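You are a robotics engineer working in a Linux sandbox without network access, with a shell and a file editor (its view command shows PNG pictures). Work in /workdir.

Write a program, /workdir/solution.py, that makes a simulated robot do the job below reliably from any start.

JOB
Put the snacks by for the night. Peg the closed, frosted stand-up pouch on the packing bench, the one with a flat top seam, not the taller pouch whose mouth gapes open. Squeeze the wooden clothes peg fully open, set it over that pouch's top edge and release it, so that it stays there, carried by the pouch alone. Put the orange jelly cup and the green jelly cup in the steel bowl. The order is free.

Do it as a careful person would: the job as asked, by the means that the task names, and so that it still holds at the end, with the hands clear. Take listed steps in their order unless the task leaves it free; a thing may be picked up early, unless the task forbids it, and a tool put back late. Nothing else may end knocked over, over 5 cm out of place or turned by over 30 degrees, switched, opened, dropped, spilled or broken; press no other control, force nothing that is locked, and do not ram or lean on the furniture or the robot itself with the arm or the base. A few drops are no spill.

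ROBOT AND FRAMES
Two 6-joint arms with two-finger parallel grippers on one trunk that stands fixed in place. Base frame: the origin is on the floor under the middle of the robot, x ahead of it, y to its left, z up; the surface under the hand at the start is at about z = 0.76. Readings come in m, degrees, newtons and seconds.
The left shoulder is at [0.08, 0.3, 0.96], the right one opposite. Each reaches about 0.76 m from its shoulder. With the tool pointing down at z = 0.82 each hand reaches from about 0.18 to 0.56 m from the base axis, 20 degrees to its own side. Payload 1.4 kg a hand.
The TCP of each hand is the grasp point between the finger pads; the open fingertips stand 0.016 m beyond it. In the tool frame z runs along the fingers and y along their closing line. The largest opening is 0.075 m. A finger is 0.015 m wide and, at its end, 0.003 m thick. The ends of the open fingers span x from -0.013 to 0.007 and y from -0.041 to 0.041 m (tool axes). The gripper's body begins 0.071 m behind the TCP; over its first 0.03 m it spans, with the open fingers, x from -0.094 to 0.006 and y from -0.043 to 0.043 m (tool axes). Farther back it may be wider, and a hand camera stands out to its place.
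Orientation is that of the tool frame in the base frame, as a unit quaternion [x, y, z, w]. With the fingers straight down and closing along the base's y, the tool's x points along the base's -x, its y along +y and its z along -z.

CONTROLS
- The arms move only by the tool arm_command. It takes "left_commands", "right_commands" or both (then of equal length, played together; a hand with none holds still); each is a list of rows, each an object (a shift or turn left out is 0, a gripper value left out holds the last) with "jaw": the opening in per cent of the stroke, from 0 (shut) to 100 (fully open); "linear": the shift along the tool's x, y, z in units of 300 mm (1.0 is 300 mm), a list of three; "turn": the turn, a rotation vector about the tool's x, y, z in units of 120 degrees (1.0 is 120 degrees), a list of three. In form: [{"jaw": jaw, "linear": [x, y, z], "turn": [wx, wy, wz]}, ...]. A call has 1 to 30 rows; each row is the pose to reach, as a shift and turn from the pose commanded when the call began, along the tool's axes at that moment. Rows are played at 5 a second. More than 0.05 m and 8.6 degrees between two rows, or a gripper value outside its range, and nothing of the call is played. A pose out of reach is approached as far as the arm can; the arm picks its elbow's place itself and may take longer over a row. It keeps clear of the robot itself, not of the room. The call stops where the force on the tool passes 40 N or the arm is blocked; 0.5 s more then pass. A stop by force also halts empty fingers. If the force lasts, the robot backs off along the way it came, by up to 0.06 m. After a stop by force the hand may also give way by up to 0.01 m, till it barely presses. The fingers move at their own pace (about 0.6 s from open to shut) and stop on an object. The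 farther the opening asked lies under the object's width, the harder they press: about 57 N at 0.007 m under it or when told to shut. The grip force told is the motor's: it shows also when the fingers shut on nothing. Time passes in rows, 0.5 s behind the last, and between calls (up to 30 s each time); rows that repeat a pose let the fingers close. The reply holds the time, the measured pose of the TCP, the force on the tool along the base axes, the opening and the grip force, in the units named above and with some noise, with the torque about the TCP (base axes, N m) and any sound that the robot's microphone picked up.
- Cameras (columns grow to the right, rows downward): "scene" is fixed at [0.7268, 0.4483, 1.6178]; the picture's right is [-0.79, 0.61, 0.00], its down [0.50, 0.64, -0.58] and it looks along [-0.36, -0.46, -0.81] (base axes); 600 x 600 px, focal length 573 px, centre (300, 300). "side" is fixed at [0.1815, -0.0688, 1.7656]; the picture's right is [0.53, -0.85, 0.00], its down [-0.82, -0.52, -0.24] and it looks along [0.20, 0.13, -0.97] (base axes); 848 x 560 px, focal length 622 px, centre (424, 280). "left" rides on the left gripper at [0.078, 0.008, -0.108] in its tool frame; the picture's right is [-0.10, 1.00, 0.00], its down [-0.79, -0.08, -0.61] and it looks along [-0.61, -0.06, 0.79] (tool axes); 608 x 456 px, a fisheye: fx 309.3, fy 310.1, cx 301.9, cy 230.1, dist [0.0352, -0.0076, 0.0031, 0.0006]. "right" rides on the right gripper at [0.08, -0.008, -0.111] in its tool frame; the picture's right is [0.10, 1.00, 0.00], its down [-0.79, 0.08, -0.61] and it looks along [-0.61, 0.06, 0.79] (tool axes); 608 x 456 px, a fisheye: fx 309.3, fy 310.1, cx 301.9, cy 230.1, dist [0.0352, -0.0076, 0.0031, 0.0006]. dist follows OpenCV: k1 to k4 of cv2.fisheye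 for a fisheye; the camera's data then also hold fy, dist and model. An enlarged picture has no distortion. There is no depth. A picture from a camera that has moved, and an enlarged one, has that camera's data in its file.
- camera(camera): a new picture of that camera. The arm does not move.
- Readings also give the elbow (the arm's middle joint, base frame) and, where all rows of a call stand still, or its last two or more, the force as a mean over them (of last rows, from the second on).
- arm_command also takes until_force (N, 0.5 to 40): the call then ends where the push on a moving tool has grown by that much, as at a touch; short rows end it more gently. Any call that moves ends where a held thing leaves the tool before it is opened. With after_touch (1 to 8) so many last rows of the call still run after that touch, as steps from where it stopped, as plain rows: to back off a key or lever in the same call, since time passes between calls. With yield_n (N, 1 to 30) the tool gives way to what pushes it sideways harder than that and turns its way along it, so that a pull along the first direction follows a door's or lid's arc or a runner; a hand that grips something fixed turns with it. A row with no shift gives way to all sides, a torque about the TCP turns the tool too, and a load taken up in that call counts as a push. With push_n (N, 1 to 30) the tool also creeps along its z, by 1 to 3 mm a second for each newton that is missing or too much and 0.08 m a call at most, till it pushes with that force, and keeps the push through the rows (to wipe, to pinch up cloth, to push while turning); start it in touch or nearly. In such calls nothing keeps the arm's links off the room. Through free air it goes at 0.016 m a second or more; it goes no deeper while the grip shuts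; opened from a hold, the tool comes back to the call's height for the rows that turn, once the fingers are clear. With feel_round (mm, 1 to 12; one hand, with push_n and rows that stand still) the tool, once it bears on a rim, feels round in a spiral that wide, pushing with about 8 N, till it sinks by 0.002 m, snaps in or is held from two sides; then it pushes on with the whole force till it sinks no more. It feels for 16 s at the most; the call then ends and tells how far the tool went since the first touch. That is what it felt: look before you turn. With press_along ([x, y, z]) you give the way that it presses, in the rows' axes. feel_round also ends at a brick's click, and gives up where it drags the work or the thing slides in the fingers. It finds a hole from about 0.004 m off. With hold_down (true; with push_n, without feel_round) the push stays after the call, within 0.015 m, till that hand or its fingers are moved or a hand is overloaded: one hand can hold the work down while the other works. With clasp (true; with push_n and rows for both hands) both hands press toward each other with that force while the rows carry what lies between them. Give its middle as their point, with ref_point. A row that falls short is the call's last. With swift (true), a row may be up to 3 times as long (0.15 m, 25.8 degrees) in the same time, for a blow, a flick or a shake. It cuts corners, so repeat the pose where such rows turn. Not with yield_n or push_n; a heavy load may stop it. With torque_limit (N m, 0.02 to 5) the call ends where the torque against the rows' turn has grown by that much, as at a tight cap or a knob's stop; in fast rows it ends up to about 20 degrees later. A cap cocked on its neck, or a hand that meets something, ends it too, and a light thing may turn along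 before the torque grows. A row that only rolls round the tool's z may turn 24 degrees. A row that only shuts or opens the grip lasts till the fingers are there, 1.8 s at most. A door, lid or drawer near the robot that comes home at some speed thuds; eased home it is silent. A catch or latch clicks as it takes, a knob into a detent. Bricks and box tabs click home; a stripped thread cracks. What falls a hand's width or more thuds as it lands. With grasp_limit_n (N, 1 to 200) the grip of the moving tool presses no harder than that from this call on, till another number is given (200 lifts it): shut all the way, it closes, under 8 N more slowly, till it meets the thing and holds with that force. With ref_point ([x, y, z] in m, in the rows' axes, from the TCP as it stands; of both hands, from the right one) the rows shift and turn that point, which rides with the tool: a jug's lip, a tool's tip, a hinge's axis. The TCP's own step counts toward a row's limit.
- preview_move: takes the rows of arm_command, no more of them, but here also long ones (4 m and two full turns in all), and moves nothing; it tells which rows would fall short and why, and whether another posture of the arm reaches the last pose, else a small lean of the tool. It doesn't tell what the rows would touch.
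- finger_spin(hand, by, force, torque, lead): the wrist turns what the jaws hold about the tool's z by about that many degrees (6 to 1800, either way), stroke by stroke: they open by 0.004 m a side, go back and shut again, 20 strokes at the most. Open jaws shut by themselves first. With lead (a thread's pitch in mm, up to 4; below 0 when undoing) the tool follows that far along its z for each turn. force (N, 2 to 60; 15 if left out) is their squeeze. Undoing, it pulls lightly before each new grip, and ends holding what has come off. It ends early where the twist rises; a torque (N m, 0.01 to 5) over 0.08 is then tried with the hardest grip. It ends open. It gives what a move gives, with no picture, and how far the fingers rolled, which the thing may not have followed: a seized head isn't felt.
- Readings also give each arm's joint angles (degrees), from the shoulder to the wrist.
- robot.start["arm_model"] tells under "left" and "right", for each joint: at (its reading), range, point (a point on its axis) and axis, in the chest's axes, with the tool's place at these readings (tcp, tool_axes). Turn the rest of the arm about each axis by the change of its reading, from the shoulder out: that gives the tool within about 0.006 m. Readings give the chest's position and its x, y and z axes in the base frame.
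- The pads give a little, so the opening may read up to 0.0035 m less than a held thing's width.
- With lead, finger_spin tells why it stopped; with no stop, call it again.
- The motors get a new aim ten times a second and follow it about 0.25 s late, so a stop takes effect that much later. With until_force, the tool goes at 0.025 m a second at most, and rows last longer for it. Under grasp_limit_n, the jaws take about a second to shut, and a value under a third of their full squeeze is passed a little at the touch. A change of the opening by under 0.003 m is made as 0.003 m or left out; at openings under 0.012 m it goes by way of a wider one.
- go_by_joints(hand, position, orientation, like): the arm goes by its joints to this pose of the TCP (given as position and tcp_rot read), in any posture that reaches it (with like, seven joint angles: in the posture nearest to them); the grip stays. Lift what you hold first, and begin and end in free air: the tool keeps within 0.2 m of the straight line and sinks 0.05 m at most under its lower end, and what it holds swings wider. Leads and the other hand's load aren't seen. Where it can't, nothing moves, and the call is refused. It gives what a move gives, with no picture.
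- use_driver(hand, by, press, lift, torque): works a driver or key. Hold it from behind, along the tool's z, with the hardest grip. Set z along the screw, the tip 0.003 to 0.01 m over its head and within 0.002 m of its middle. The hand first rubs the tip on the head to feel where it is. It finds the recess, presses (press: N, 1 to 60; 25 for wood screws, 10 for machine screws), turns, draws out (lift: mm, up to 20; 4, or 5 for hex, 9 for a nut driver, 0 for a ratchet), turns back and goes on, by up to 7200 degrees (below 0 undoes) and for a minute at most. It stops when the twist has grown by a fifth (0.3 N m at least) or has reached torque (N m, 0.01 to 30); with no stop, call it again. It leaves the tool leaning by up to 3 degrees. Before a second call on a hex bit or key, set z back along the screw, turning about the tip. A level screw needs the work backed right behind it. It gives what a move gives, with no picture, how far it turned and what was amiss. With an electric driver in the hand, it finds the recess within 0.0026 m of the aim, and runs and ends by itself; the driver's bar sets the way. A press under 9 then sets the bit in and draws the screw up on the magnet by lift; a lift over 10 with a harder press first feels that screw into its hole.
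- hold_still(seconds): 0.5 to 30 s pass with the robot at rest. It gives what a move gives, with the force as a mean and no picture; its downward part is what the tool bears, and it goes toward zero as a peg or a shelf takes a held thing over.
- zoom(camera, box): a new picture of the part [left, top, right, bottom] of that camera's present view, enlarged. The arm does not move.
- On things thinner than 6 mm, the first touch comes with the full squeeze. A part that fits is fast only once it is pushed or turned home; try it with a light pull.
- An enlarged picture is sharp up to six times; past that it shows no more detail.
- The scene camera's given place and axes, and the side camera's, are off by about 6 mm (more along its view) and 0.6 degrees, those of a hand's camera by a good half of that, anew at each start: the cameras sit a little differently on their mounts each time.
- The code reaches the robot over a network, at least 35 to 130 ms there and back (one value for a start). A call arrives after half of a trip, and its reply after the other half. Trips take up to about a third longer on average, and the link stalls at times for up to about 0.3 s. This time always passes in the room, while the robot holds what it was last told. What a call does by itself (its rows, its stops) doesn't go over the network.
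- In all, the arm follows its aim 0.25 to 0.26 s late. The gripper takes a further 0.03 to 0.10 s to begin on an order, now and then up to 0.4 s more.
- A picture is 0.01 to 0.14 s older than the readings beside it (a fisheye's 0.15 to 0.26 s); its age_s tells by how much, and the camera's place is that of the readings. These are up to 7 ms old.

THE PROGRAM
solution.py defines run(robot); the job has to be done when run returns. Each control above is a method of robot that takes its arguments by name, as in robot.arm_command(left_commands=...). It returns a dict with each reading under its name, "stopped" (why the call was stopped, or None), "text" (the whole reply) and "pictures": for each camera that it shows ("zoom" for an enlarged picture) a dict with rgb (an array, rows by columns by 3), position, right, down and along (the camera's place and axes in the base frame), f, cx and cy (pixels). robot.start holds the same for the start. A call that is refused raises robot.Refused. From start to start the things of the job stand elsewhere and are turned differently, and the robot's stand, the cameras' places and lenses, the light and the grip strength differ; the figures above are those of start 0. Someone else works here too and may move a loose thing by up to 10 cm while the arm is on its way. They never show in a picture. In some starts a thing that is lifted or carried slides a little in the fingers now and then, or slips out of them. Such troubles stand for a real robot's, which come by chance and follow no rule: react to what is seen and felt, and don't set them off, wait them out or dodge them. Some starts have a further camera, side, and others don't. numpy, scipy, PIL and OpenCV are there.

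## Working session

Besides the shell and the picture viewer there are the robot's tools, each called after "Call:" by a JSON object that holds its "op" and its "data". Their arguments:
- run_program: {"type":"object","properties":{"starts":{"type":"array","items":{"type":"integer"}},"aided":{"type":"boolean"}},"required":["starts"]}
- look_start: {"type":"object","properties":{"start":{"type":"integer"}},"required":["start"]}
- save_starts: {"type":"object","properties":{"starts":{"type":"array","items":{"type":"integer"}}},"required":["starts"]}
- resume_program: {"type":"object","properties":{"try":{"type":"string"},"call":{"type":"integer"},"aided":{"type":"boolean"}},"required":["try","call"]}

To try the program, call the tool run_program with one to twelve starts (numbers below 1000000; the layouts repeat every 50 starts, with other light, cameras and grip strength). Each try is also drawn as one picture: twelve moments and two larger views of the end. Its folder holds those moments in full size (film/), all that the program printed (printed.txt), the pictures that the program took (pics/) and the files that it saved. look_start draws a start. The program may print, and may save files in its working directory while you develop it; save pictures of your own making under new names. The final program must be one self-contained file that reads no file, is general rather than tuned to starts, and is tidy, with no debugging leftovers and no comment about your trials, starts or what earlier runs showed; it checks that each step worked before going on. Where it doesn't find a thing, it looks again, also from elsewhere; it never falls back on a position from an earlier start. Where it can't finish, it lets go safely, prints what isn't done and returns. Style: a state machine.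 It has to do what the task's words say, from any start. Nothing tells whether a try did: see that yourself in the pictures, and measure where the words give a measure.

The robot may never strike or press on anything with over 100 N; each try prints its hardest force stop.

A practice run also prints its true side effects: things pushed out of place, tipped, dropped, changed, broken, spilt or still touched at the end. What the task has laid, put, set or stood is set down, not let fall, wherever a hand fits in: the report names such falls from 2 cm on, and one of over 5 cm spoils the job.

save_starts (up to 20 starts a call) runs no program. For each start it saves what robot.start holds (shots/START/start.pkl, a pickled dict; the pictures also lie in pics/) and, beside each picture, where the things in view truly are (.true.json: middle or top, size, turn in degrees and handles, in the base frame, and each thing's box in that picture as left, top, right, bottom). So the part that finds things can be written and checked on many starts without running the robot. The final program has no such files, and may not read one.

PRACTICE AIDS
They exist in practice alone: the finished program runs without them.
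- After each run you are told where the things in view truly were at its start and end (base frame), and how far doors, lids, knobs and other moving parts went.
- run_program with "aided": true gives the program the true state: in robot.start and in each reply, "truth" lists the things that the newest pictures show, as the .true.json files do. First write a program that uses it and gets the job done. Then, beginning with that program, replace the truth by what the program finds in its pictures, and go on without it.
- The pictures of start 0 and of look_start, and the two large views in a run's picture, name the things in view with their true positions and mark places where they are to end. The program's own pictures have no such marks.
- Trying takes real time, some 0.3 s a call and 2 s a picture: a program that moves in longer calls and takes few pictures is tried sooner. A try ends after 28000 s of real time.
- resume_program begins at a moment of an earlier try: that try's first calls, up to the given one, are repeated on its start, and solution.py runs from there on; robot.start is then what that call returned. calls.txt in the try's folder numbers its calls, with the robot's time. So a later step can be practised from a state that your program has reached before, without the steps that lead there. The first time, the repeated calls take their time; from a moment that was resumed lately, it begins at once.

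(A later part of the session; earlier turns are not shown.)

```bash
cd /workdir; cat src/a_geometry.py src/c_arm.py
```

```text
"""Puts both jelly cups in the steel bowl and pegs the closed wafer-roll pouch.

Poses are 4 x 4 matrices in the base frame. Lengths are in metres, angles in degrees.
"""
import itertools
import operator

import cv2
import numpy as np
from scipy.ndimage import binary_fill_holes, map_coordinates
from scipy.optimize import least_squares
from scipy.spatial.transform import Rotation

# ------------------------------------------------------------------ geometry

X, Y, Z = 0, 1, 2
UP = np.array([0.0, 0.0, 1.0])
norm, inverse = np.linalg.norm, np.linalg.inv
first, second = operator.itemgetter(0), operator.itemgetter(1)


def pose(position, rotation=np.eye(3)):
    position = np.asarray(position, float)
    result = np.zeros(np.broadcast_shapes(position.shape[:-1], rotation.shape[:-2]) + (4, 4))
    result[..., :3, :3], result[..., :3, 3], result[..., 3, 3] = rotation, position, 1
    return result


def shift(x=0.0, y=0.0, z=0.0):
    return pose(np.stack(np.broadcast_arrays(x, y, z), -1))


def turn(axis, degrees):
    angle = np.radians(degrees)
    result = pose(np.zeros(np.shape(angle) + (3,)))
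    i, j = (axis + 1) % 3, (axis + 2) % 3
    result[..., i, i] = result[..., j, j] = np.cos(angle)
    result[..., j, i], result[..., i, j] = np.sin(angle), -np.sin(angle)
    return result


def twist(step):
    """The pose for a shift (first three numbers) and a rotation vector (last three)."""
    return pose(step[:3], Rotation.from_rotvec(step[3:], degrees=True).as_matrix())


def untwist(frame):
    return np.r_[frame[:3, 3], Rotation.from_matrix(frame[:3, :3]).as_rotvec(degrees=True)]


def at(frame):
    return frame[..., :3, 3]


def carry(frame, points):
    """Points given in a frame, expressed in that frame's parent."""
    return np.asarray(points) @ np.swapaxes(frame[..., :3, :3], -1, -2) + at(frame)[..., None, :]


def heading(frame):
    return np.degrees(np.arctan2(frame[1, X], frame[0, X]))


def apart(a, b):
    """The level distance between two poses."""
    return norm(at(a)[..., :2] - at(b)[..., :2], axis=-1)


def grid(*values):
    """All combinations of the values, one array for each argument."""
    return np.array(list(itertools.product(*values)), float).T


def circle(radius, height=0.0, count=36):
    return carry(turn(Z, np.arange(count) * 360 / count), [[radius, 0, height]])[:, 0]


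# ------------------------------------------------------------------ the things of the job

BENCH = 0.76

# Jelly cup: stands on its flange. Origin in the middle of the flange.
CUP = [circle(0.0195, 0.0005),
       np.r_[circle(0.0145, 0.001), circle(0.012, 0.016), circle(0.007, 0.0225)]]

# Bowl: part of a sphere with a flat bottom. Origin in the middle of the rim.
BOWL_RIM, BOWL_SPHERE, BOWL_HEIGHT, BOWL_DEPTH = 0.1, 0.094, 0.09, 0.087

# Peg: origin at the hinge, x toward the mouth, y along the hinge.
PEG_HALF, PEG_OPEN, PEG_ON_SEAM = np.array([0.036, 0.005, 0.006]), 12.0, 4.5

# Closed pouch: origin amid the upper ends of its wafer rolls, x along the seam.
ROLLS_HEIGHT, POUCH_HEIGHT = 0.1045, 0.159
SEAM = shift(0, 0.0011, POUCH_HEIGHT - ROLLS_HEIGHT) @ turn(Z, 2.8)  # the middle of its top edge
ROLL_ENDS = 0.001 * np.array([
    [-29.7, -12.5, -1.3], [-14.0, -11.7, -0.8], [0.3, -11.7, 0.0], [13.5, -10.7, -1.3],
    [32.0, -11.0, 1.3], [-38.0, 0.7, 0.1], [-21.2, -0.3, -0.3], [-8.6, 1.3, 0.7],
    [7.2, 0.4, 1.0], [23.2, -0.8, -1.3], [36.8, -1.2, -0.2], [-31.1, 11.5, -0.8],
    [-14.5, 11.3, 1.1], [0.1, 11.8, 0.2], [14.5, 10.5, 0.8], [29.4, 12.3, 0.7]])

# Heat sealer, only an obstacle: half size of its base, and its raised lever seen from there.
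SEALER_HALF = np.array([0.16, 0.04, 0.04])
SEALER_LEVER = shift(-0.017, 0, 0.102) @ turn(Y, 20)


CUPS = ('green', 'orange')
MOUTH, PINCH = shift(PEG_HALF[X]), shift(-0.0205)  # on the peg

# The ways in which each thing can rest, seen from a level frame on the bench under it.
RESTS = {
    'peg': [shift(z=PEG_HALF[Y if roll % 180 else Z]) @ turn(X, roll) for roll in range(0, 360, 90)],
    'bowl': [shift(z=BOWL_HEIGHT)],
    'pouch': [shift(z=ROLLS_HEIGHT)],
    **dict.fromkeys(CUPS, [shift(), shift(z=0.0177) @ turn(Y, 115), shift(z=0.0225) @ turn(Y, 180)]),
}


def footprint(name, place):
    """The level frame on the bench under a thing, and the way it rests there."""
    rest = max(RESTS[name], key=lambda rest: rest[Z, :3] @ place[Z, :3])
    return shift(*at(place)[:2], BENCH) @ turn(Z, heading(place @ inverse(rest))), rest


def settle(name, place):
    """The nearest pose in which a thing rests on the bench."""
    foot, rest = footprint(name, place)
    return foot @ rest


def peg_slats(opening=0.0):
    """The peg's two slats as convex pieces."""
    profile = [(0.036, 0), (0.036, 0.006), (-0.036, 0.006), (-0.036, 0.004), (0, 0)]
    slat = np.array([(x, y, z) for x, z in profile for y in (-0.005, 0.005)])
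    slat = carry(turn(Y, -opening / 2), slat)
    return [slat, slat * [1, 1, -1]]


# ------------------------------------------------------------------ the arms

class Setback(Exception):
    """A step did not work; the job goes on from a safe state."""


class BadGrip(Setback):
    """What the hand holds has to be set down and taken anew."""


class Askew(Exception):
    """The open peg has slid or swung between the fingers, or the pouch has turned: they have to be lined up anew."""


UPPER_ARM, FOREARM, WRIST, CRANK, HAND = 0.264, (0.245, 0.06), 0.074, 0.044, 0.1663
LIMITS = np.array([[-148, 173], [-88, 118], [2, 175], [-88, 88], [2, 178], [-118, 118]])
PLAY = np.array([0.17, 0.52, 0.24, 0.24, 0.2, 0.3])  # how far each joint stops short of its aim
HOME = np.array([-5.0, 3, 82, 78, 90, 0])
STROKE = 0.075
CAMERA = np.array([0.08, 0, -0.11])
PADS = shift(-0.001, 0, 0.011)  # where the fingers bear on a small thing
FINGERS_DOWN = turn(Y, 180)

# Balls that cover the hand: x, y, z in the tool frame and radius. A finger's y counts from its pad.
FINGER_BALLS = 0.001 * np.array([
    (4, 2, 14, 2), (-4, 2, 14, 2), (3, 3, 4, 3.5), (-13, 3, 4, 3.5), (2, 5, -8, 5), (-23, 5, -8, 5),
    (-1, 8, -25, 8), (-22, 8, -25, 9), (-45, 8, -28, 8), (-5, 12, -45, 12), (-33, 12, -45, 13),
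    (-60, 10, -42, 11), (-85, 10, -48, 10)])
BODY_BALLS = 0.001 * np.array(
    [(x, y, -84, 21) for x in (-78, -44, -10) for y in (-25, 0, 25)]
    + [(-44, 0, z, 38) for z in (-110, -150, -190, -230)]
    + [(-85, 0, -100, 25), (25, 0, -126, 16), (55, 0, -122, 16), (87, 0, -119, 28)])


class Arm:
    """Kinematics, body model and motion of one arm."""

    def __init__(self, link, name):
        self.link, self.name, self.side = link, name, 1 if name == 'left' else -1
        self.command, self.lead = self.tool, np.zeros(6)  # lead: how far the aim is into each joint's play
        self.held = None

    @property
    def tool(self):
        readings = self.link.readings
        rotation = Rotation.from_quat(readings[f'{self.name}_tcp_rot']).as_matrix()
        return pose(readings[f'{self.name}_position'], rotation)

    @property
    def joints(self):
        return self.solve(self.tool)[0]

    @property
    def width(self):
        return self.link.readings[f'{self.name}_width']

    @property
    def squeeze(self):
        return self.link.readings[f'{self.name}_grasp_force']

    def frames(self, joints):
        """The frames of shoulder, elbow, wrist, knuckle and tool."""
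        q, side = np.moveaxis(joints, -1, 0), self.side
        shoulder = shift(0.06, 0.3 * side, 0.96) @ turn(Z, -side * q[0]) @ shift(0.02)
        elbow = shoulder @ turn(Y, q[1]) @ shift(z=UPPER_ARM)
        wrist = elbow @ turn(Y, q[2] - 90) @ shift(FOREARM[0], 0, FOREARM[1])
        knuckle = wrist @ turn(Y, q[3]) @ shift(WRIST)
        tool = knuckle @ turn(Z, side * (q[4] - 90)) @ turn(X, -side * q[5]) @ turn(Y, 90) @ shift(CRANK, 0, HAND)
        return shoulder, elbow, wrist, knuckle, tool

    def solve(self, tool):
        """Joint angles for tool poses, and the slack left: degrees to a limit or millimetres of reach."""
        knuckle = at(tool @ shift(-CRANK, 0, -HAND)) - [0.06, 0.3 * self.side, 0.96]
        yaw = np.degrees(np.arctan2(knuckle[..., Y], knuckle[..., X]))
        local = turn(Z, -yaw) @ tool
        pitch = np.arctan2(-local[..., Z, Z], local[..., X, Z])
        out = norm(knuckle[..., :2], axis=-1) - 0.02 - WRIST * np.cos(pitch)
        up = knuckle[..., Z] + WRIST * np.sin(pitch)
        span, fore = np.hypot(out, up), np.hypot(*FOREARM)
        bend = np.arccos(np.clip((span ** 2 - UPPER_ARM ** 2 - fore ** 2) / (2 * UPPER_ARM * fore), -1, 1))
        lift = np.degrees(np.arctan2(out, up) - np.arctan2(fore * np.sin(bend), UPPER_ARM + fore * np.cos(bend)))
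        elbow = np.degrees(bend + np.arctan2(FOREARM[1], FOREARM[0]))
        swing = np.degrees(np.arcsin(np.clip(local[..., Y, Z], -1, 1)))
        rest = turn(Z, -swing) @ turn(Y, -np.degrees(pitch)) @ local @ turn(Y, -90)
        roll = np.degrees(np.arctan2(rest[..., Z, Y], rest[..., Y, Y]))
        joints = np.stack([-self.side * yaw, lift, elbow, np.degrees(pitch) + 90 - lift - elbow,
                           90 + self.side * swing, -self.side * roll], -1)
        room = np.minimum(joints - LIMITS[:, 0], LIMITS[:, 1] - joints).min(-1)
        return joints, np.minimum(room, 1000 * (UPPER_ARM + fore - span))

    def balls(self, joints, width, load=None):
        """Middles and radii of balls that cover the hand and its load, then nine for the limbs."""
        shoulder, elbow, wrist, knuckle, tool = self.frames(joints)
        finger = FINGER_BALLS + [0, width / 2, 0, 0]
        hand = np.r_[np.stack([finger, finger * [1, -1, 1, 1]], 1).reshape(-1, 4), BODY_BALLS]
        if load is not None:
            hand = np.r_[hand, load.balls]
        limbs = [at(a) + (at(b) - at(a)) * share for a, b in ((shoulder, elbow), (elbow, wrist))
                 for share in (0.25, 0.5, 0.75, 1)] + [at(knuckle @ shift(z=0.065))]
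        radii = np.r_[hand[:, 3] + 0.04 * norm(hand[:, :3], axis=1), np.full(len(limbs), 0.055)]
        return np.concatenate([carry(tool, hand[:, :3]), np.stack(limbs, -2)], -2), radii

    def play(self, poses, jaw=None, **options):
        """Sends the poses as rows. Returns why the robot stopped, or None."""
        for begin in range(0, len(poses), 30):
            steps = [untwist(inverse(self.command) @ target) for target in poses[begin:begin + 30]]
            rows = [{'linear': list(step[:3] / 0.3), 'turn': list(step[3:] / 120)} for step in steps]
            if jaw is not None:
                rows[0]['jaw'] = jaw
            stopped = self.link.move(**{f'{self.name}_commands': rows}, **options)
            if stopped:
                self.command, self.lead = self.tool, np.zeros(6)
                return stopped
            aims = np.array([self.command, *poses[begin:begin + 30]])
            for change in np.diff(self.solve(aims)[0], axis=0):
                self.lead = np.clip(self.lead + change, -PLAY, PLAY)
            self.command = aims[-1]
        return None

    def follow(self, stations, pace=1.0, **options):
        """Goes through the joint positions, easing in and out. Returns why it stopped, or None."""
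        path = through([self.solve(self.command)[0], *stations], 40)
        tools = self.frames(path)[-1]
        steps = np.array([untwist(step) for step in inverse(tools[:-1]) @ tools[1:]])
        rows = np.maximum(norm(steps[:, :3], axis=1) / 0.03, norm(steps[:, 3:], axis=1) / 5.2) / pace
        clock = np.r_[0, np.cumsum(rows + 1e-9)]
        count = int(clock[-1]) + 1
        times = clock[-1] * (1 - np.cos(np.pi * np.r_[1:count + 1, count] / count)) / 2
        joints = np.stack([np.interp(times, clock, angle) for angle in path.T], -1)
        return self.play(self.frames(joints)[-1], **options)

    def advance(self, changes, pace=0.5, **options):
        """Turns the joints by a series of changes, aiming farther by the play of those that reverse."""
        aims, lead = [self.solve(self.command)[0]], self.lead
        for change in changes:
            slack = np.where(abs(change) > 0.005, np.sign(change) * PLAY - lead, 0)
            aims += [aims[-1] + slack, aims[-1] + slack + change]
            lead = lead + slack
        return self.follow(aims[1:], pace, **options)

    def line(self, goal, pace=0.5, **options):
        """Goes straight to a pose."""
        start = self.tool
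        step = untwist(inverse(start) @ goal)
        count = int(norm(step[:3]) / 0.015) + 1
        path, slack = self.solve(np.array([start @ twist(step * k / count) for k in range(count + 1)]))
        if slack[-1] < 0:
            raise Setback(f'the {self.name} arm cannot reach')
        return self.advance(np.diff(path, axis=0) * (np.ptp(path, axis=0) > 0.07), pace, **options)

    def stroke(self, point, direction, distance, drop):
        """Lifts a point of the tool and brings it down again, a distance aside and a drop lower.

        The shoulder alone does the lifting, so that a blocked stroke pushes only downward.
        All joints arrive from the same side each time, so that friction spoils the stroke least.
        """
        aim, movers = self.solve(self.command)[0], np.eye(6)[[0, 1, 3]]
        spots = at(self.frames(np.r_[[aim], aim + 0.1 * movers])[-1] @ point)
        level = direction @ inverse(spots[1:] - spots[0]) @ movers * 0.1 * (abs(distance) > 0.0004)
        rise = 0.1 * movers[1] / (spots[2] - spots[0])[Z]
        goal, up = aim + distance * level - drop * rise + (PLAY - self.lead) * movers[1], 0.025 * rise
        stations = [aim, aim + up, goal + up + 0.006 * level, goal + up, goal + up / 2, goal]
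        return self.play(self.frames(through(stations, 5)[1:])[-1])

    def place(self, goal, within=0.0025, pace=0.5):
        """Goes straight to a pose and corrects until the readings agree."""
        for _ in range(5):
            error = untwist(inverse(self.tool) @ goal)
            if norm(error[:3]) < within and norm(error[3:]) < 1.5:
                return
            stopped = self.line(goal, pace)
            if stopped:
                raise Setback(f'the {self.name} arm stopped: {stopped}')

    def grip(self, width, force=200):
        self.play([self.command] * 3, 100 * width / STROKE, grasp_limit_n=force)
        return self.width


def through(stations, count):
    """Evenly spaced joint positions along a chain of stations."""
    legs = [np.linspace(a, b, count, endpoint=False) for a, b in zip(stations, stations[1:])]
    return np.concatenate([*legs, stations[-1:]])


class Link:
    """The robot's latest readings, and its cameras with their corrections."""

    def __init__(self, robot):
        self.robot, self.readings = robot, robot.start
        self.arms = {name: Arm(self, name) for name in ('left', 'right')}
        pictures = robot.start['pictures']
        self.fixed = [name for name in ('side', 'scene') if name in pictures]
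        self.gains = {name: white_balance(picture) for name, picture in pictures.items()}
        self.lenses = {name: Lens(picture) for name, picture in pictures.items()}
        self.mounts = {name: inverse(arm.tool) @ self.lenses[name].frame for name, arm in self.arms.items()}
        self.offsets = {name: np.zeros(3) for name in pictures}  # of a hand's camera: in the tool frame

    def move(self, **arguments):
        self.readings = self.robot.arm_command(**arguments)
        return self.readings['stopped']

    def correct(self, camera, frame):
        axes = self.arms[camera].tool[:3, :3] if camera in self.arms else np.eye(3)
        return pose(axes @ self.offsets[camera]) @ frame

    def lens(self, camera):
        lens = Lens(self.lenses[camera].data)
        if camera in self.arms:
            lens.frame = self.arms[camera].tool @ self.mounts[camera]
        lens.frame = self.correct(camera, lens.frame)
        return lens

    def look(self, camera, point=None, radius=None):
        """A new picture: the whole view, or enlarged around a point."""
        if point is None:
            picture = self.robot.camera(camera=camera)['pictures'][camera]
        else:
            lens = self.lens(camera)
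            half = np.clip(radius * lens.scale(point), 20, lens.size.min() / 2)
            middle = np.clip(lens.project(point), half, lens.size - half)
            box = [int(edge) for edge in (*(middle - half), *(middle + half))]
            picture = self.robot.zoom(camera=camera, box=box)['pictures']['zoom']
        view = View(picture, self.gains[camera])
        view.frame = self.correct(camera, view.frame)
        return view
```

```bash
cd /workdir; cat src/b_vision.py
```

```text
# ------------------------------------------------------------------ seeing

COLOURS = {  # ranges of hue, saturation and value
    'green': ((118, 170), (0.42, 1), (0.12, 1)),
    'orange': ((12, 36), (0.42, 1), (0.12, 1)),
    'wood': ((30, 55), (0.21, 0.8), (0.12, 1)),
    'rolls': ((62, 116), (0.25, 1), (0.15, 1)),
    'teal': ((165, 195), (0.25, 0.7), (0.2, 1)),
    'bench': ((196, 216), (0.33, 1), (0.2, 1)),
    'grey': ((0, 360), (0, 0.3), (0, 1)),
}
BENCH_BLUE = np.array([0.59, 1.0, 1.26])


class Lens:
    """A camera's place and projection."""

    def __init__(self, picture):
        self.data = picture
        self.size = np.array(picture['rgb'].shape[1::-1])
        self.frame = pose(picture['position'], np.stack([picture[k] for k in ('right', 'down', 'along')], 1))

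    def project(self, points):
        local = (np.asarray(points) - at(self.frame)) @ self.frame[:3, :3]
        radius = norm(local[..., :2], axis=-1, keepdims=True) + 1e-12
        angle = np.minimum(np.arctan2(radius, local[..., 2:]), 1.5)
        if self.data.get('model') == 'fisheye':
            spread = angle * np.polyval([*self.data['dist'][::-1], 1], angle ** 2)
        else:
            spread = np.tan(angle)
        focal = [self.data['f'], self.data.get('fy', self.data['f'])]
        centre = [self.data['cx'] - 0.5, self.data['cy'] - 0.5]
        return local[..., :2] / radius * spread * focal + centre

    def scale(self, point):
        """Pixels per metre at a point."""
        return self.data['f'] / norm(point - at(self.frame))

    def shows(self, points):
        pixels = self.project(points)
        return ((pixels > 1) & (pixels < self.size - 2)).all(-1)


class View(Lens):
    """A picture with its camera."""

    def __init__(self, picture, gain=1.0):
        super().__init__(picture)
        self.rgb = cv2.GaussianBlur(np.float32(picture['rgb'] * gain / 255), (0, 0), 0.7).clip(0, 1)
        self.hsv = cv2.cvtColor(self.rgb, cv2.COLOR_RGB2HSV)

    def read(self, image, points):
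        """The image's values where the points appear, zero outside the picture."""
        pixels = np.moveaxis(self.project(points), -1, 0)[::-1]
        return map_coordinates(image, pixels, np.float32, order=1)

    def flatten(self, image, frame, half, step):
        """The image laid onto a square in the frame's xy plane."""
        ticks = np.arange(-round(half / step), round(half / step) + 1) * step
        x, y = np.meshgrid(ticks, ticks)
        return self.read(image, carry(frame, np.stack([x, y, 0 * x], -1)))

    def tones(self, points=None):
        """Brightness and tint of all pixels, or at points, scaled so that alike surfaces differ by under one."""
        rgb = self.rgb if points is None else np.stack([self.read(plane, points) for plane in cv2.split(self.rgb)], -1)
        logs = np.log(rgb + 0.05)
        level = logs.mean(-1, keepdims=True)
        return np.concatenate([level / 0.35, (logs - level) / 0.1], -1)

    def colour(self, name):
        low, high = np.array(COLOURS[name], float).T
        return cv2.inRange(self.hsv, low, high) // 255


def white_balance(picture):
    """Gains that bring the bench's blue close to its usual hue."""
    view = View(picture)
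    blue = view.rgb[cv2.inRange(view.hsv, (185, 0.3, 0.35), (225, 0.8, 1)) > 0]
    if len(blue) < 1000:
        return np.ones(3)
    blue = np.median(blue, 0)
    return (BENCH_BLUE * blue[1] / blue) ** 0.85


def disc(radius):
    return cv2.getStructuringElement(cv2.MORPH_ELLIPSE, (2 * int(round(radius)) + 1,) * 2)


def grow(mask, pixels):
    return cv2.dilate(mask.astype(np.uint8), disc(pixels))


def solid(view, mask, scale):
    """A mask without specks and holes, its edge moved to halfway between the colours on either side."""
    mask = cv2.morphologyEx(np.uint8(mask), cv2.MORPH_OPEN, disc(0.0003 * scale))
    inside, outside = cv2.erode(mask, disc(2)), 1 - grow(mask, 3)
    unlike = []
    for part in (inside, outside):
        colour = cv2.GaussianBlur(view.rgb * part[..., None], (0, 0), 3)
        weight = cv2.GaussianBlur(np.float32(part), (0, 0), 3)[..., None] + 1e-9
        unlike.append(norm(view.rgb - colour / weight, axis=-1))
    return binary_fill_holes(inside | (1 - outside) & (unlike[0] < unlike[1]))


def blobs(view, colour, height, around, half, step=0.001):
    """Patches of a colour on a level plane, as (pose, length, width, area)."""
    plane = shift(around[0], around[1], height)
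    flat = (view.flatten(view.colour(colour), plane, half, step) > 0.5).astype(np.uint8)
    flat = cv2.morphologyEx(flat, cv2.MORPH_CLOSE, np.ones((3, 3)))
    for contour in cv2.findContours(flat, cv2.RETR_EXTERNAL, cv2.CHAIN_APPROX_SIMPLE)[0]:
        (column, row), sides, angle = cv2.minAreaRect(contour)
        place = plane @ shift(column * step - half, row * step - half)
        yield (place @ turn(Z, angle + 90 * (sides[1] > sides[0])), max(sides) * step,
               min(sides) * step, cv2.contourArea(contour) * step ** 2)


def stencil(flat, points, step):
    """For each spot of a flattened image, the image's mean over the points laid around that spot."""
    cells = np.round(np.asarray(points)[:, :2] / step).astype(int)
    border, size = abs(cells).max(), len(flat)
    padded = np.pad(flat, border)
    return sum(padded[row:row + size, column:column + size] for column, row in cells + border) / len(cells)


def peaks(votes, least, spacing, step):
    """Up to three highest spots of a flattened image, as (shift from its middle, row, column)."""
    votes, middle = np.float32(votes), len(votes) // 2
    for _ in range(3):
        row, column = np.unravel_index(votes.argmax(), votes.shape)
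        if votes[row, column] > least:
            yield shift((column - middle) * step, (row - middle) * step), row, column
        cv2.circle(votes, (int(column), int(row)), round(spacing / step), 0, -1)


def outline(view, pieces, frame, spacing):
    """Points, in the body's frame, on the outline of a body made of convex pieces."""
    flats = [view.project(carry(frame, piece)).astype(np.float32) for piece in pieces]
    hulls = [cv2.convexHull(flat, returnPoints=False)[:, 0] for flat in flats]
    result = []
    for k, (piece, hull) in enumerate(zip(pieces, hulls)):
        points = np.concatenate([np.linspace(a, b, int(norm(b - a) / spacing) + 1, endpoint=False)
                                 for a, b in zip(piece[hull], piece[np.roll(hull, 1)])])
        others = [flats[j][hulls[j]] for j in range(len(pieces)) if j != k]
        result += [point for point, pixel in zip(points, view.project(carry(frame, points)))
                   if all(cv2.pointPolygonTest(other, tuple(pixel), True) < -1 for other in others)]
    return np.array(result)


def soften(errors):
    """Residuals whose squares grow only slowly for outliers."""
    return np.sign(errors) * np.sqrt(np.log1p(errors ** 2))


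def refine(residuals, start):
    """Least squares on parameters that are counted in their own standard deviations."""
    def total(x):
        return np.r_[residuals(x), x]

    def slope(x):
        return np.stack([(total(x + d) - total(x - d)) / 0.02 for d in 0.01 * np.eye(len(x))], 1)

    return least_squares(total, start, slope, method='lm', max_nfev=25).x


def fit_outline(view, mask, hidden, pieces, guess, doubt, grain=0.0004):
    """Moves a body until its outline lies on the mask's edge.

    doubt: how far the guess may be off, as a twist in the body's frame.
    Returns the pose and the share of the outline that agrees with the picture.
    """
    mask = mask.astype(np.uint8)
    edge = (cv2.distanceTransform(1 - mask, cv2.DIST_L2, 0) - cv2.distanceTransform(mask, cv2.DIST_L2, 0)
            + mask - 0.5) / view.scale(at(guess))
    grain = max(grain, 0.8 / view.scale(at(guess)))
    step, doubt = np.zeros(6), np.array(doubt, float)
    for tolerance in (8 * grain, 3 * grain, grain, grain):
        frame = guess @ twist(step * doubt)
        every = outline(view, pieces, frame, 3 * grain)
        placed = carry(frame, every)
        points = every[view.shows(placed) & (view.read(hidden, placed) < 0.5)]
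        if len(points) < 12:
            return guess, 0.0

        def errors(step):
            return view.read(edge, carry(guess @ twist(step * doubt), points))

        step = refine(lambda step: 12 / np.sqrt(len(points)) * soften(errors(step) / tolerance), step)
    agreeing = np.sum(abs(errors(step)) < 2 * grain)
    return guess @ twist(step * doubt), agreeing / max(len(points), 0.5 * len(every))


def rough_cups(view, colour, around, half):
    """Patches that may be the cup: vivid, or amid bare bench. The likeliest first."""
    middle, rated = grid(*[np.linspace(-0.012, 0.012, 7)] * 2, [0.012]).T, []
    for place, length, width, area in blobs(view, colour, BENCH + 0.008, around, half):
        if 0.018 < length < 0.06 and width > 0.013 and area > 0.0002 and area > 0.55 * length * width:
            cup = pose([*at(place)[:2], BENCH])
            vivid = np.percentile(view.read(view.hsv[..., 1], carry(cup, middle)), 85)
            rated.append((2 * vivid + view.read(view.colour('bench'), carry(cup, circle(0.035))).mean(), cup))
    return [cup for rating, cup in sorted(rated, key=first, reverse=True) if rating > 1.25]


def rough_pegs(view, around, half, step=0.002):
    """Wooden bars of the peg's length, the likeliest first."""
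    plane = shift(around[0], around[1], BENCH + PEG_HALF[Z])
    wood = view.flatten(view.colour('wood') * (view.rgb[..., 1] - view.rgb[..., 2]), plane, half, step)
    wood = np.minimum(wood, 0.18) / 0.18
    bare = stencil(view.flatten(view.colour('bench'), plane, half, step), circle(0.045, count=16), step)
    thirds = [grid(middle + np.array([-0.008, 0, 0.008]), (-0.002, 0.002), [0]).T for middle in (-0.023, 0, 0.023)]
    flanks = [grid(np.linspace(-0.03, 0.03, 5), [side], [0]).T for side in (-0.018, 0.018)]
    flanks += [grid(end * np.array([0.042, 0.048, 0.054]), [0], [0]).T for end in (-1, 1)]
    turns = turn(Z, np.arange(0, 180, 7.5))
    votes = np.array([np.min([stencil(wood, carry(turned, part), step) for part in thirds], 0)
                      - 0.5 * np.sum([stencil(wood, carry(turned, part), step) for part in flanks], 0)
                      for turned in turns])
    return [plane @ spot @ turns[votes[:, row, column].argmax()]
            for spot, row, column in peaks(votes.max(0) * (0.4 + bare), 0.15, 0.04, step)]


def rough_pouches(view, around, half):
    return [pose([*at(place)[:2], BENCH + ROLLS_HEIGHT]) for place, length, width, area
            in blobs(view, 'rolls', BENCH + 0.065, around, half, 0.002) if area > 0.0012 and length < 0.25]


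def rough_bowls(view, around, half, step=0.004):
    """The circle on the rim's level that is grey inside and coloured outside."""
    plane, grey = shift(around[0], around[1], BENCH + BOWL_HEIGHT), view.colour('grey')
    inside, outside = (view.flatten(image, plane, half + BOWL_RIM, step) for image in (grey, 1 - grey))
    votes = np.mean([stencil(inside, [0.92 * point], step) * stencil(outside, [1.08 * point], step)
                     for point in circle(BOWL_RIM)], 0)
    return [plane @ spot for spot, row, column in peaks(votes, 0.35, 0.1, step)][:1]


def cup_in_bowl(view, colour, bowl, step=0.002):
    """Where a patch of the cup's colour lies on the steel of the bowl's bottom, or None."""
    plane = bowl @ shift(z=0.01 - BOWL_DEPTH)
    sight = at(view.frame) - at(plane)
    if sight[Z] < 0.9 * norm(sight[:2]):
        return None
    jelly, steel = (view.flatten(view.colour(name), plane, 0.1, step) for name in (colour, 'grey'))
    votes = stencil(jelly, np.r_[circle(0.004, count=4), circle(0.008, count=8)], step)
    votes *= stencil(steel, circle(0.028, count=16), step)
    return next((plane @ spot @ shift(z=-0.01) for spot, row, column in peaks(votes, 0.25, 0.02, step)
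                 if norm(at(spot)) < 0.065), None)


def find_sealer(views):
    """The middle of the sealer's teal base, or None."""
    base = SEALER_HALF * grid(np.linspace(-1, 1, 12), (-1, 0, 1), (-1, 0, 1)).T
    lever = carry(SEALER_LEVER, grid(np.linspace(-0.05, 0.15, 10), (-0.015, 0, 0.015), (-0.01, 0.01)).T)
    x, y = grid(np.arange(0.5, 1.0, 0.01), np.arange(-0.7, 0.0, 0.01))
    places = shift(x, y, BENCH + SEALER_HALF[Z])
    points = carry(places, np.r_[base, lever])
    votes = sum(view.read(view.colour('teal') - view.colour('bench').astype(np.float32), points).mean(1)
                for view in views)
    return places[votes.argmax()] if votes.max() > 0.1 else None


def fit_cup(view, colour, guess, doubt):
    scale = view.scale(at(guess))
    near = np.zeros(view.rgb.shape[:2], np.uint8)
    cv2.circle(near, np.int32(view.project(at(guess) + 0.008 * UP)), int(0.03 * scale), 1, -1)
    body = cv2.morphologyEx(view.colour(colour) & near, cv2.MORPH_CLOSE, disc(0.002 * scale))
    body = binary_fill_holes(body)
    near = grow(body, 0.004 * scale)
    mask = binary_fill_holes(body | near & (view.rgb[..., 0] > 0.62 * view.rgb[..., 2]))
    return fit_outline(view, mask, 0 * near, CUP, guess, doubt, 0.0005)


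def fit_any_cup(view, colour, foot, doubt):
    """Fits the cup standing on its flange or, if that fits badly, in the other ways it can rest."""
    upright, lying, inverted = RESTS[colour]
    place, quality = fit_cup(view, colour, foot @ upright, doubt)
    if quality > 0.8:
        return place, quality
    guesses = [foot @ inverted, *(foot @ turn(Z, np.arange(0, 360, 45)) @ lying)]
    tipped = max((fit_cup(view, colour, guess, np.r_[doubt[:3], 10, 3, 10]) for guess in guesses), key=second)
    return tipped if tipped[1] > quality + 0.15 else (place, quality)


def fit_bowl(view, guess, doubt):
    grey = cv2.morphologyEx(view.colour('grey'), cv2.MORPH_CLOSE, disc(0.004 * view.scale(at(guess))))
    return fit_outline(view, grey, 0 * grey, [circle(BOWL_RIM, count=72)], guess, doubt, 0.0015)


def fit_lying_peg(view, guess, doubt):
    """Fits the peg on the bench, whose blue also sets off the shaded sides."""
    scale, sight = view.scale(at(guess)), at(view.frame) - at(guess)
    wood = solid(view, view.colour('wood'), scale)
    dark = cv2.erode(np.uint8(view.hsv[..., 2] < 0.4), disc(0.0007 * scale))
    whole = grow(wood, 0.012 * scale) & (view.rgb[..., 0] > 0.75 * view.rgb[..., 2])
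    whole = binary_fill_holes(cv2.morphologyEx(whole, cv2.MORPH_CLOSE, disc(0.0012 * scale)))
    nearer = pose(1.5 * doubt[Z] * sight / norm(sight)) @ guess
    return max((fit_outline(view, mask, dark & ~grow(mask, 0.0007 * scale), peg_slats(), start, doubt, 0.0003)
                for mask, start in ((whole, guess), (whole, nearer), (wood, guess))), key=second)


def near_face(view, peg):
    """The y of the peg's side that faces the camera."""
    return np.sign(carry(inverse(peg), [at(view.frame)])[0, Y]) * PEG_HALF[Y]


def along_slats(opening, x, y, z):
    """Points given for one slat of the shut peg, on both slats of the opened one."""
    points = carry(turn(Y, -opening / 2), grid(x, [y], [z]).T)
    return np.array([points, points * [1, 1, -1]])


def jaw_tones(view, peg):
    """The tones of four parts of the open peg's jaws, as the light falls on them."""
    points = along_slats(PEG_OPEN, np.linspace(0.006, 0.031, 10), near_face(view, peg), 0.003)
    return np.median(view.tones(carry(peg, points)).reshape(4, 5, -1), 1)


def unlikeness(tones, samples):
    return np.min([norm(tones - sample, axis=-1) for sample in samples], 0)


def fit_open_peg(view, guess, doubt):
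    """Fits the peg in the hand by its jaws; the fingers shade its tails. The doubt counts about the pinched spot."""
    scale, unlike = view.scale(at(guess)), unlikeness(view.tones(), jaw_tones(view, guess))
    tails = np.zeros(unlike.shape, np.uint8)
    cv2.circle(tails, np.int32(view.project(at(guess @ shift(-0.028)))), int(0.022 * scale), 1, -1)
    slats = [carry(inverse(PINCH), slat) for slat in peg_slats(PEG_OPEN)]
    pinch, quality = max((fit_outline(view, solid(view, unlike < limit, scale), tails, slats, guess @ PINCH, doubt, 0.0003)
                          for limit in (0.5, 0.9)), key=second)
    return pinch @ inverse(PINCH), quality


def fork_evidence(view, peg):
    """Above zero if the gap between the peg's tails shows at its -x end, below if at its +x end."""
    def shade(along, across):
        points = carry(peg, grid(along, [near_face(view, peg)], across).T)
        red, blue = (np.log(view.read(view.rgb[..., channel], points) + 0.05) for channel in (0, 2))
        return np.stack([red, 2 * (red - blue)], 1)

    oddness = []
    for end in (-1, 1):
        wood = np.median(shade(end * np.linspace(0.006, 0.014, 9), (-0.004, -0.003, 0.003, 0.004)), 0)
        gap = shade(end * np.linspace(0.02, 0.034, 15), (-0.002, -0.0015, -0.001, 0.001, 0.0015, 0.002))
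        oddness.append(norm(gap - wood, axis=1).mean())
    return oddness[0] - oddness[1]


def orient_peg(view, peg):
    """The same pose with the peg's mouth and hinge the right way round."""
    ways = [peg @ turn(Z, yaw) @ turn(X, roll) for roll in (0, 90) for yaw in (0, 180)]
    return max(ways, key=lambda way: fork_evidence(view, way))


def peg_cover(view, guess, wood, reach=0.012):
    """The largest share of the clamped peg, near a guess, that has the wood's tones and stands out."""
    ticks = np.arange(-reach, reach, 0.001)
    moves = grid(ticks, ticks, [0]).T @ view.frame[:3, :3].T
    pegs = (pose(moves) @ guess)[:, None, None] @ turn(Y, np.arange(-12, 13, 2))[:, None]
    inside, beside = (view.tones(carry(pegs, along_slats(PEG_ON_SEAM, np.linspace(-0.014, 0.032, 12), near_face(view, guess), z)))
                      for z in (0.0035, 0.0085))
    dimmed = [1 / 2, 1 / 1.5, 1 / 1.5, 1 / 1.5]
    return np.max(np.mean((unlikeness(inside * dimmed, wood * dimmed) < 1) & (norm(inside - beside, axis=-1) > 0.6), (-1, -2)))


def find_fingertips(view, tool, width):
    """Where the corners of both fingertips appear, near where they should be; or None."""
    blue, green, red = view.rgb[..., 2], view.rgb[..., 1], view.rgb[..., 0]
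    brightness = view.hsv[..., 2] + 3 * np.maximum(np.maximum(red, green) - blue - 0.04, 0)
    half, step, tips = 0.016, 0.0001, []
    for side in (-1, 1):
        plane = tool @ shift(0.006, side * (width / 2 + 0.0016), 0.016) @ turn(Y, -31)
        flat = view.flatten(brightness, plane, half, step)
        dark = np.uint8(flat < np.mean(np.percentile(flat, (2, 60))))
        labels = cv2.connectedComponents(cv2.morphologyEx(dark, cv2.MORPH_OPEN, disc(3)))[1]
        base = labels[:, 0][labels[:, 0] > 0]
        if not len(base):
            return None
        rows, columns = np.nonzero(labels == np.bincount(base).argmax())
        seen = np.array([columns.max(), rows[columns > columns.max() - 8].mean()]) * step - half
        tips.append((at(plane), at(plane @ shift(*seen))))
    return np.swapaxes(tips, 0, 1)


def ring_likeness(view, frame, half, step):
    """How much each spot of a square in the frame's xy plane looks like the end of a wafer roll."""
    flat = view.flatten(view.rgb[..., 1] - 0.6 * view.rgb[..., 2], frame, half, step)
    ticks = np.arange(-round(0.006 / step), round(0.006 / step) + 1) * step
    radius = np.hypot(*np.meshgrid(ticks, ticks))
    hole, wall = radius < 0.0031, (radius > 0.0039) & (radius < 0.006)

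    def mean(image, where):
        return cv2.filter2D(image, -1, np.float32(where / where.sum()))

    variance = np.maximum(mean(flat ** 2, hole | wall) - mean(flat, hole | wall) ** 2, 0)
    return (mean(flat, wall) - mean(flat, hole)) / (2.2 * np.sqrt(variance + 1.5e-4))


def match_pouch(view, guess, reach, headings, step=0.0005):
    """Slides and turns the pattern of roll ends around a guess to where it fits best."""
    border = round(0.045 / step)
    likeness = cv2.dilate(ring_likeness(view, guess, reach + 0.045, step), disc(0.0012 / step))
    turns = turn(Z, np.array(headings))
    votes = np.array([stencil(likeness, carry(turned, ROLL_ENDS), step)[border:-border, border:-border]
                      for turned in turns])
    spot, row, column = next(peaks(votes.max(0), -np.inf, reach, step))
    return guess @ spot @ turns[votes[:, row, column].argmax()]


def fit_pouch(view, guess, doubt, step=0.0002):
    """Refines the pouch's pose on its roll ends; returns it and the share of them that agree."""
    x, doubt = np.zeros(6), np.array(doubt, float)
    for reach in (0.003, 0.002, 0.0015):
        frame, count, ends, spots = guess @ twist(x * doubt), round(reach / step), [], []
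        for end in ROLL_ENDS:
            likeness = ring_likeness(view, frame @ pose(end), reach + 0.006, step)[30:-30, 30:-30]
            row, column = np.unravel_index(likeness.argmax(), likeness.shape)
            if likeness.max() > 0.5:
                ends.append(end)
                spots.append(end + [(column - count) * step, (row - count) * step, 0])
        if len(ends) < 5:
            return guess, 0.0
        pixels = view.project(carry(frame, spots))

        def errors(x):
            return (view.project(carry(guess @ twist(x * doubt), ends)) - pixels) / view.scale(at(guess))

        x = refine(lambda x: 4 * soften(errors(x).ravel() / (0.25 * reach)), x)
    return guess @ twist(x * doubt), np.sum(norm(errors(x), axis=1) < 0.0007) / len(ROLL_ENDS)


def seek_pouch(view, guess, reach):
    """Fits the pouch from close by; the camera may be pitched, nearer or farther than its readings tell."""
    best = guess, 0.0
    for farther, pitch in itertools.product((0, 0.015, -0.015), (0, -3.5, 3.5, -7, 7)):
        start = view.frame @ turn(X, pitch) @ shift(z=farther) @ inverse(view.frame) @ guess
        rough = match_pouch(view, start, reach, range(-10, 11, 2))
        best = max(best, fit_pouch(view, rough, (0.005, 0.005, 0.008, 3, 3, 3)), key=second)
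        if best[1] > 0.65:
            break
    return best
```

```bash
cd /workdir; cat src/z_debug.py; cat st.sh lg.sh ed.py mouth.py
```

```text
# ---- development hooks
import functools, pickle, time as _time, traceback
np.set_printoptions(precision=1, suppress=True, linewidth=200)
_S = dict(n=0, truth=None, link=None, pic=0)
def _true(name):
    key = dict(green='jelly cup', orange='jelly cup', peg='clothes peg', pouch='green wafer roll pouch', bowl='steel mixing bowl')[name]
    return [t for t in (_S['truth'] or []) if t['name'] == key]
class _Spy:
    def __init__(s, r): s.r = r; s.start = r.start; s.Refused = r.Refused
    def __getattr__(s, k):
        f = getattr(s.r, k)
        def g(**kw):
            o = f(**kw); _S['n'] += 1
            if 'truth' in o and o.get('pictures'): _S['truth'] = o['truth']
            if o.get('pictures'): _S['cam'] = kw['camera']
            if o.get('stopped'): print('   STOP', o['stopped'])
            if 'sound' in o.get('text', '') or 'heard' in o.get('text', ''): print('   SOUND', [l for l in o['text'].split('\n') if 'sound' in l or 'heard' in l])
            return o
        return g
def _wrap_fit(fname, pieces, name):
    f = globals()[fname]
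    def g(view, *a, **k):
        place, q = f(view, *a, **k)
        nm = a[0] if name is None else name
        cam = _S.get('cam'); txt = ''
        T = _true(nm)
        if T and 'yaw' in T[0]:
            t = min(T, key=lambda t: norm(np.array(t['centre']) - at(place)))
            dz = dict(green=0.011, orange=0.011, peg=-0.003, pouch=-0.0245, bowl=-0.045)[nm]
            txt = f" err {(at(place) + [0, 0, dz] - t['centre']) * 1000} yaw {(heading(place) - t['yaw'] + 180) % 360 - 180:.1f} ttilt {t['tilt']}"
        if cam in ('left', 'right'):
            txt += f" intool {at(inverse(_S['link'].arms[cam].tool) @ place) * 1000} up {place[2, :3] * 57.3}"
        _S['pic'] += 1
        print(f"  [{_S['n']}] #{_S['pic']} {cam} {nm} q={q:.2f} at {at(place) * 1000}{txt}")
        if cam not in ('left', 'right') and q > 0.8 or 'see_mouth' in [x.name for x in traceback.extract_stack()] and nm == 'peg': return place, q
        im = np.ascontiguousarray((view.rgb[..., ::-1] * 255).astype(np.uint8))
        P = pieces(a, k)
        pts = carry(place, outline(view, P, place, 0.0015 if nm != 'bowl' else 0.008) if P else np.r_[ROLL_ENDS, grid(np.linspace(-.065, .065, 40), [0], [0.0545]).T])
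        for u in view.project(pts).clip(-5000, 5000): cv2.circle(im, np.int32(np.round(u * 8)), 10, (0, 0, 255), -1, cv2.LINE_AA, 3)
        cv2.imwrite(f"fit{_S['pic']:03d}_{cam}_{nm}_{q:.2f}.jpg", im)
        if cam in ('left', 'right') or q < 0.6:
            pickle.dump(dict(f=fname, data=view.data, frame=view.frame, gain=_S['link'].gains[cam], a=a, k=k, out=(place, q), truth=T, tool=_S['link'].arms[cam].tool if cam in ('left', 'right') else None), open(f"fit{_S['pic']:03d}.pkl", 'wb'))
        return place, q
    globals()[fname] = g
_wrap_fit('fit_cup', lambda a, k: CUP, None)
_wrap_fit('fit_open_peg', lambda a, k: peg_slats(PEG_OPEN), 'peg')
_wrap_fit('fit_lying_peg', lambda a, k: peg_slats(), 'peg')
_wrap_fit('fit_bowl', lambda a, k: [circle(BOWL_RIM, count=72)], 'bowl')
_wrap_fit('fit_pouch', lambda a, k: None, 'pouch')
def _wrap(cls, name, after=None):
    f = getattr(cls, name)
    @functools.wraps(f)
    def g(s, *a, **k):
        if after is None: print(f"[{_S['n']}] t={s.link.readings['time']} {name.upper()} {s.todo} {s.arm and s.arm.name}")
        o = f(s, *a, **k)
        if after: print(f"  [{_S['n']}] {name}", after(s, a, o))
        return o
    setattr(cls, name, g)
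for _n in ('prepare', 'choose', 'inspect', 'take', 'close_in', 'lift', 'approach', 'relay', 'put_in_bowl', 'hand_over', 'squeeze', 'hover', 'feel_edge', 'straddle', 'ease', 'let_go', 'check_peg', 'recover', 'give_up', 'search'):
    if hasattr(Job, _n): _wrap(Job, _n)
_wrap(Arm, 'grip', lambda s, a, o: f"{s.name} {a} -> {o} F={s.link.readings[s.name + '_grasp_force']}" + (f' z={at(s.tool @ s.held.grip @ MOUTH)[Z] * 1000:.1f}' if s.held else ''))
_wrap(Arm, 'line', lambda s, a, o: f"{s.name} left {untwist(inverse(s.tool) @ a[0]) * [1000, 1000, 1000, 1, 1, 1]} F={s.link.readings[s.name + '_contact_force']} w={s.width}")
_wrap(Job, 'calibrate', lambda s, a, o: s.link.offsets[a[0].name] * 1000)
_wrap(Job, 'dab', lambda s, a, o: f'{np.array(a) * 1000} -> {np.array(o) * 1000} edge {(s.edge or 0) * 1000:.1f}')
_wrap(Job, 'choose_taker', lambda s, a, o: f'{s.taker.name}')
for _n in ('into_bowl', 'onto_bench', 'vantage'): _wrap(Planner, _n, lambda s, a, o: f'{a[0].name} {o[0]:.2f}')
def _mouth(s, a, o):
    txt = f"{at(o) * 1000} tip {o[Y, X] * 57.3:.1f} lean {o[X, X] * 57.3:.1f} skew {o[Y, Y] * 57.3:.1f} w={a[0].width}"
    j, p = [t for t in _S['truth'] or [] if t['name'] == 'clothes peg jaw'], _true('pouch')
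    if j and p and 'yaw' in p[0]:
        F = shift(*p[0]['centre']) @ turn(Z, p[0]['yaw'])
        if F[:3, X] @ s.pouch[:3, X] < 0: F = F @ turn(Z, 180)
        tv = carry(inverse(F @ shift(z=0.0255) @ SEAM), [j[0]['pivot']])[0] - [0, 0, 0.036]
        ev = at(o @ inverse(MOUTH)) - [0, 0, 0.036]
        txt += f" | pivot est {ev * 1000} true {tv * 1000} jaw {j[0]['now']} ptilt {p[0]['tilt']}"
    elif p: txt += ' SOFT' * ('yaw' not in p[0])
    return txt
_wrap(Job, 'see_mouth', _mouth)
_pc = peg_cover
def peg_cover(v, g, r):
    o = _pc(v, g, r); print('  truth', [(t.get('pivot'), t.get('now'), t.get('tilt'), t['centre']) for t in _S['truth'] or [] if 'peg' in t['name'] or 'green w' in t['name']]); print(f'  cover {o:.2f}'); cv2.imwrite(f"cover{_S['n']}.jpg", (v.rgb[..., ::-1] * 255).astype(np.uint8))
    pickle.dump(dict(data=v.data, frame=v.frame, gain=_S['link'].gains[_S['cam']], a=(g, r)), open(f"cover{_S['n']}.pkl", 'wb')); return o
_wrap(Job, 'trim_cameras', lambda s, a, o: f'{s.link.offsets[s.link.fixed[0]] * 1000}')
_fe = fork_evidence
def fork_evidence(v, p):
    o = _fe(v, p); print(f'  fork {o:.3f}'); return o
def run(robot):
    import io, contextlib
    with open('log.txt', 'w', buffering=1) as log, contextlib.redirect_stdout(log):
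        spy = _Spy(robot)
        if os.path.exists('/workdir/noside.txt') and 'side' in spy.start['pictures'] and (int(spy.start['left_position'][0] * 1e4 + .5) % 2 or 'all' in open('/workdir/noside.txt').read()):
            spy.start = dict(spy.start, pictures={k: v for k, v in spy.start['pictures'].items() if k != 'side'}); print('no side')
        job = Job(spy); _S['link'] = job.link
        if os.environ.get('X') or os.path.exists('/workdir/todo.txt'): job.todo = open('/workdir/todo.txt').read().split(); globals()['MOST_STEPS'] = 70
        try: job.run()
        except Exception: traceback.print_exc(file=log)
    L = open('log.txt').read().split('\n')
    print('\n'.join(l[:150] for l in L if l and not l.startswith(('[', '  [', '  fork', '  cover', '  truth', '   SOUND')))[-500:])
import os
#!/bin/sh
# st.sh run: states, troubles and grips in one line each
grep -E "^\[|^[a-z]|STOP|grip .*\(0," runs/$1/log.txt | grep -vE "CHOOSE|PREPARE|CLOSE_IN|LIFT|RECOVER|\(0, (3|28|14)\)|\(0,\)" | sed -E "s/ t=[0-9.]+//; s/\['.*'\]//; s/; the commanded.*//; s/ +/ /g; s/ F=.*//" | tr '\n' '|' | fold -w 4000; echo
#!/bin/sh
# lg.sh run from to [pattern to drop]
awk -v a=$2 -v b=$3 '{ if (match($0,/\[[0-9]+\]/)) n=substr($0,RSTART+1,RLENGTH-2)+0; if (n>=a && n<=b) print }' runs/$1/log.txt | grep -vE " side | scene |${4:-ZZZ}" | sed -E 's/ +/ /g; s/ttilt/tt/; s/ptilt/pt/' | cut -c1-${5:-170}
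def sub(path, old, new, count=1):
    path = f'/workdir/src/{path}'
    s = open(path).read()
    assert old in s, (path, old[:70])
    open(path, 'w').write(s.replace(old, new, count))
def between(path, a, b, new):
    path = f'/workdir/src/{path}'
    s = open(path).read()
    i = s.index(a); j = s.index(b, i + 1)
    open(path, 'w').write(s[:i] + new + s[j:])
A, B, C, D, E, G = 'a_geometry.py', 'b_vision.py', 'c_arm.py', 'd_plan.py', 'e_job.py', 'z_debug.py'
import sys,re
# compact view of the seating: per dab (seen y, seen z | true y, true z | height by readings)
for run in sys.argv[1:]:
  L=open(f'runs/{run}/log.txt').read().split('\n');o=run;cur=''
  num=lambda s:[float(x) for x in s.split()]
  for l in L:
    m=re.search(r'\[(\d+)\] see_mouth \[(.*?)\] tip (\S+) lean (\S+) skew (\S+) w=(\S+)(?: \| pivot est \[(.*?)\] true \[(.*?)\] jaw (\S+) ptilt (\S+))?',l)
    if m:
        e=num(m[2]);cur=f'{e[1]:.1f},{e[2]:.1f}'
        if m[7]: t=num(m[8]);p=num(m[7]);cur+=f'|{t[1]-p[1]+e[1]:.1f},{t[2]:.0f}'+(f' pt{m[10]}' if m[10]!='0' else '')
        elif 'SOFT' in l:cur+=' SOFT'
        last=m
    elif ' dab ' in l:
        h=num(re.search(r'-> \[(.*?)\]',l)[1])[2];E=float(l.split()[-1]);o+=f' ({cur}|{h-E if st else h-900:.1f})'
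    elif re.search(r'FEEL|STRADDLE|EASE',l):
        st='STRADDLE' in l;o+='\n'+re.sub(r' t=\S+| \[\'.*','',l)+f' x{num(last[2])[0]:.0f} tip{last[3]} lean{last[4]} skew{last[5]} w{last[6]}'
    elif re.search(r'grip \w+ \(0, (28|14|6)\)',l):o+=' '+l.split('->')[1].replace('F=','').replace('z=','')+';'
    elif re.match('[a-z_]+:|  truth|  cover',l):o+='\n'+l
  print(o)
```

```bash
cd /workdir; ./st.sh 098_start26; grep -n "CLOSE_IN" runs/098_start26/log.txt
```

```text
[9] INSPECT None|[18] TAKE right| [30] grip right (0, 18) -> 0.0272|[31] PUT_IN_BOWL right|[51] INSPECT right|[58] TAKE right| [70] grip right (0, 18) -> 0.0265|[71] PUT_IN_BOWL right|[89] INSPECT right|[96] TAKE left| [117] grip left (0, 200) -> 0.0|lift: the peg is not in the left hand|[123] INSPECT left|[130] TAKE left| [145] grip right (0, 200) -> 0.0108|[146] RELAY right|[157] INSPECT right|[164] TAKE left| [179] grip left (0, 200) -> 0.0074|[184] APPROACH left|[186] HOVER left|[199] FEEL_EDGE left|[218] STRADDLE left|[221] EASE left| [223] grip left (0, 6) -> 0.0097|[223] LET_GO left|[226] CHECK_PEG left|
31:[24] t=21.1 CLOSE_IN ['green', 'orange', 'peg'] right
90:[64] t=78.7 CLOSE_IN ['orange', 'peg'] right
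145:[103] t=138.4 CLOSE_IN ['peg'] left
199:[137] t=187.3 CLOSE_IN ['peg'] right
248:[171] t=236.1 CLOSE_IN ['peg'] left
```

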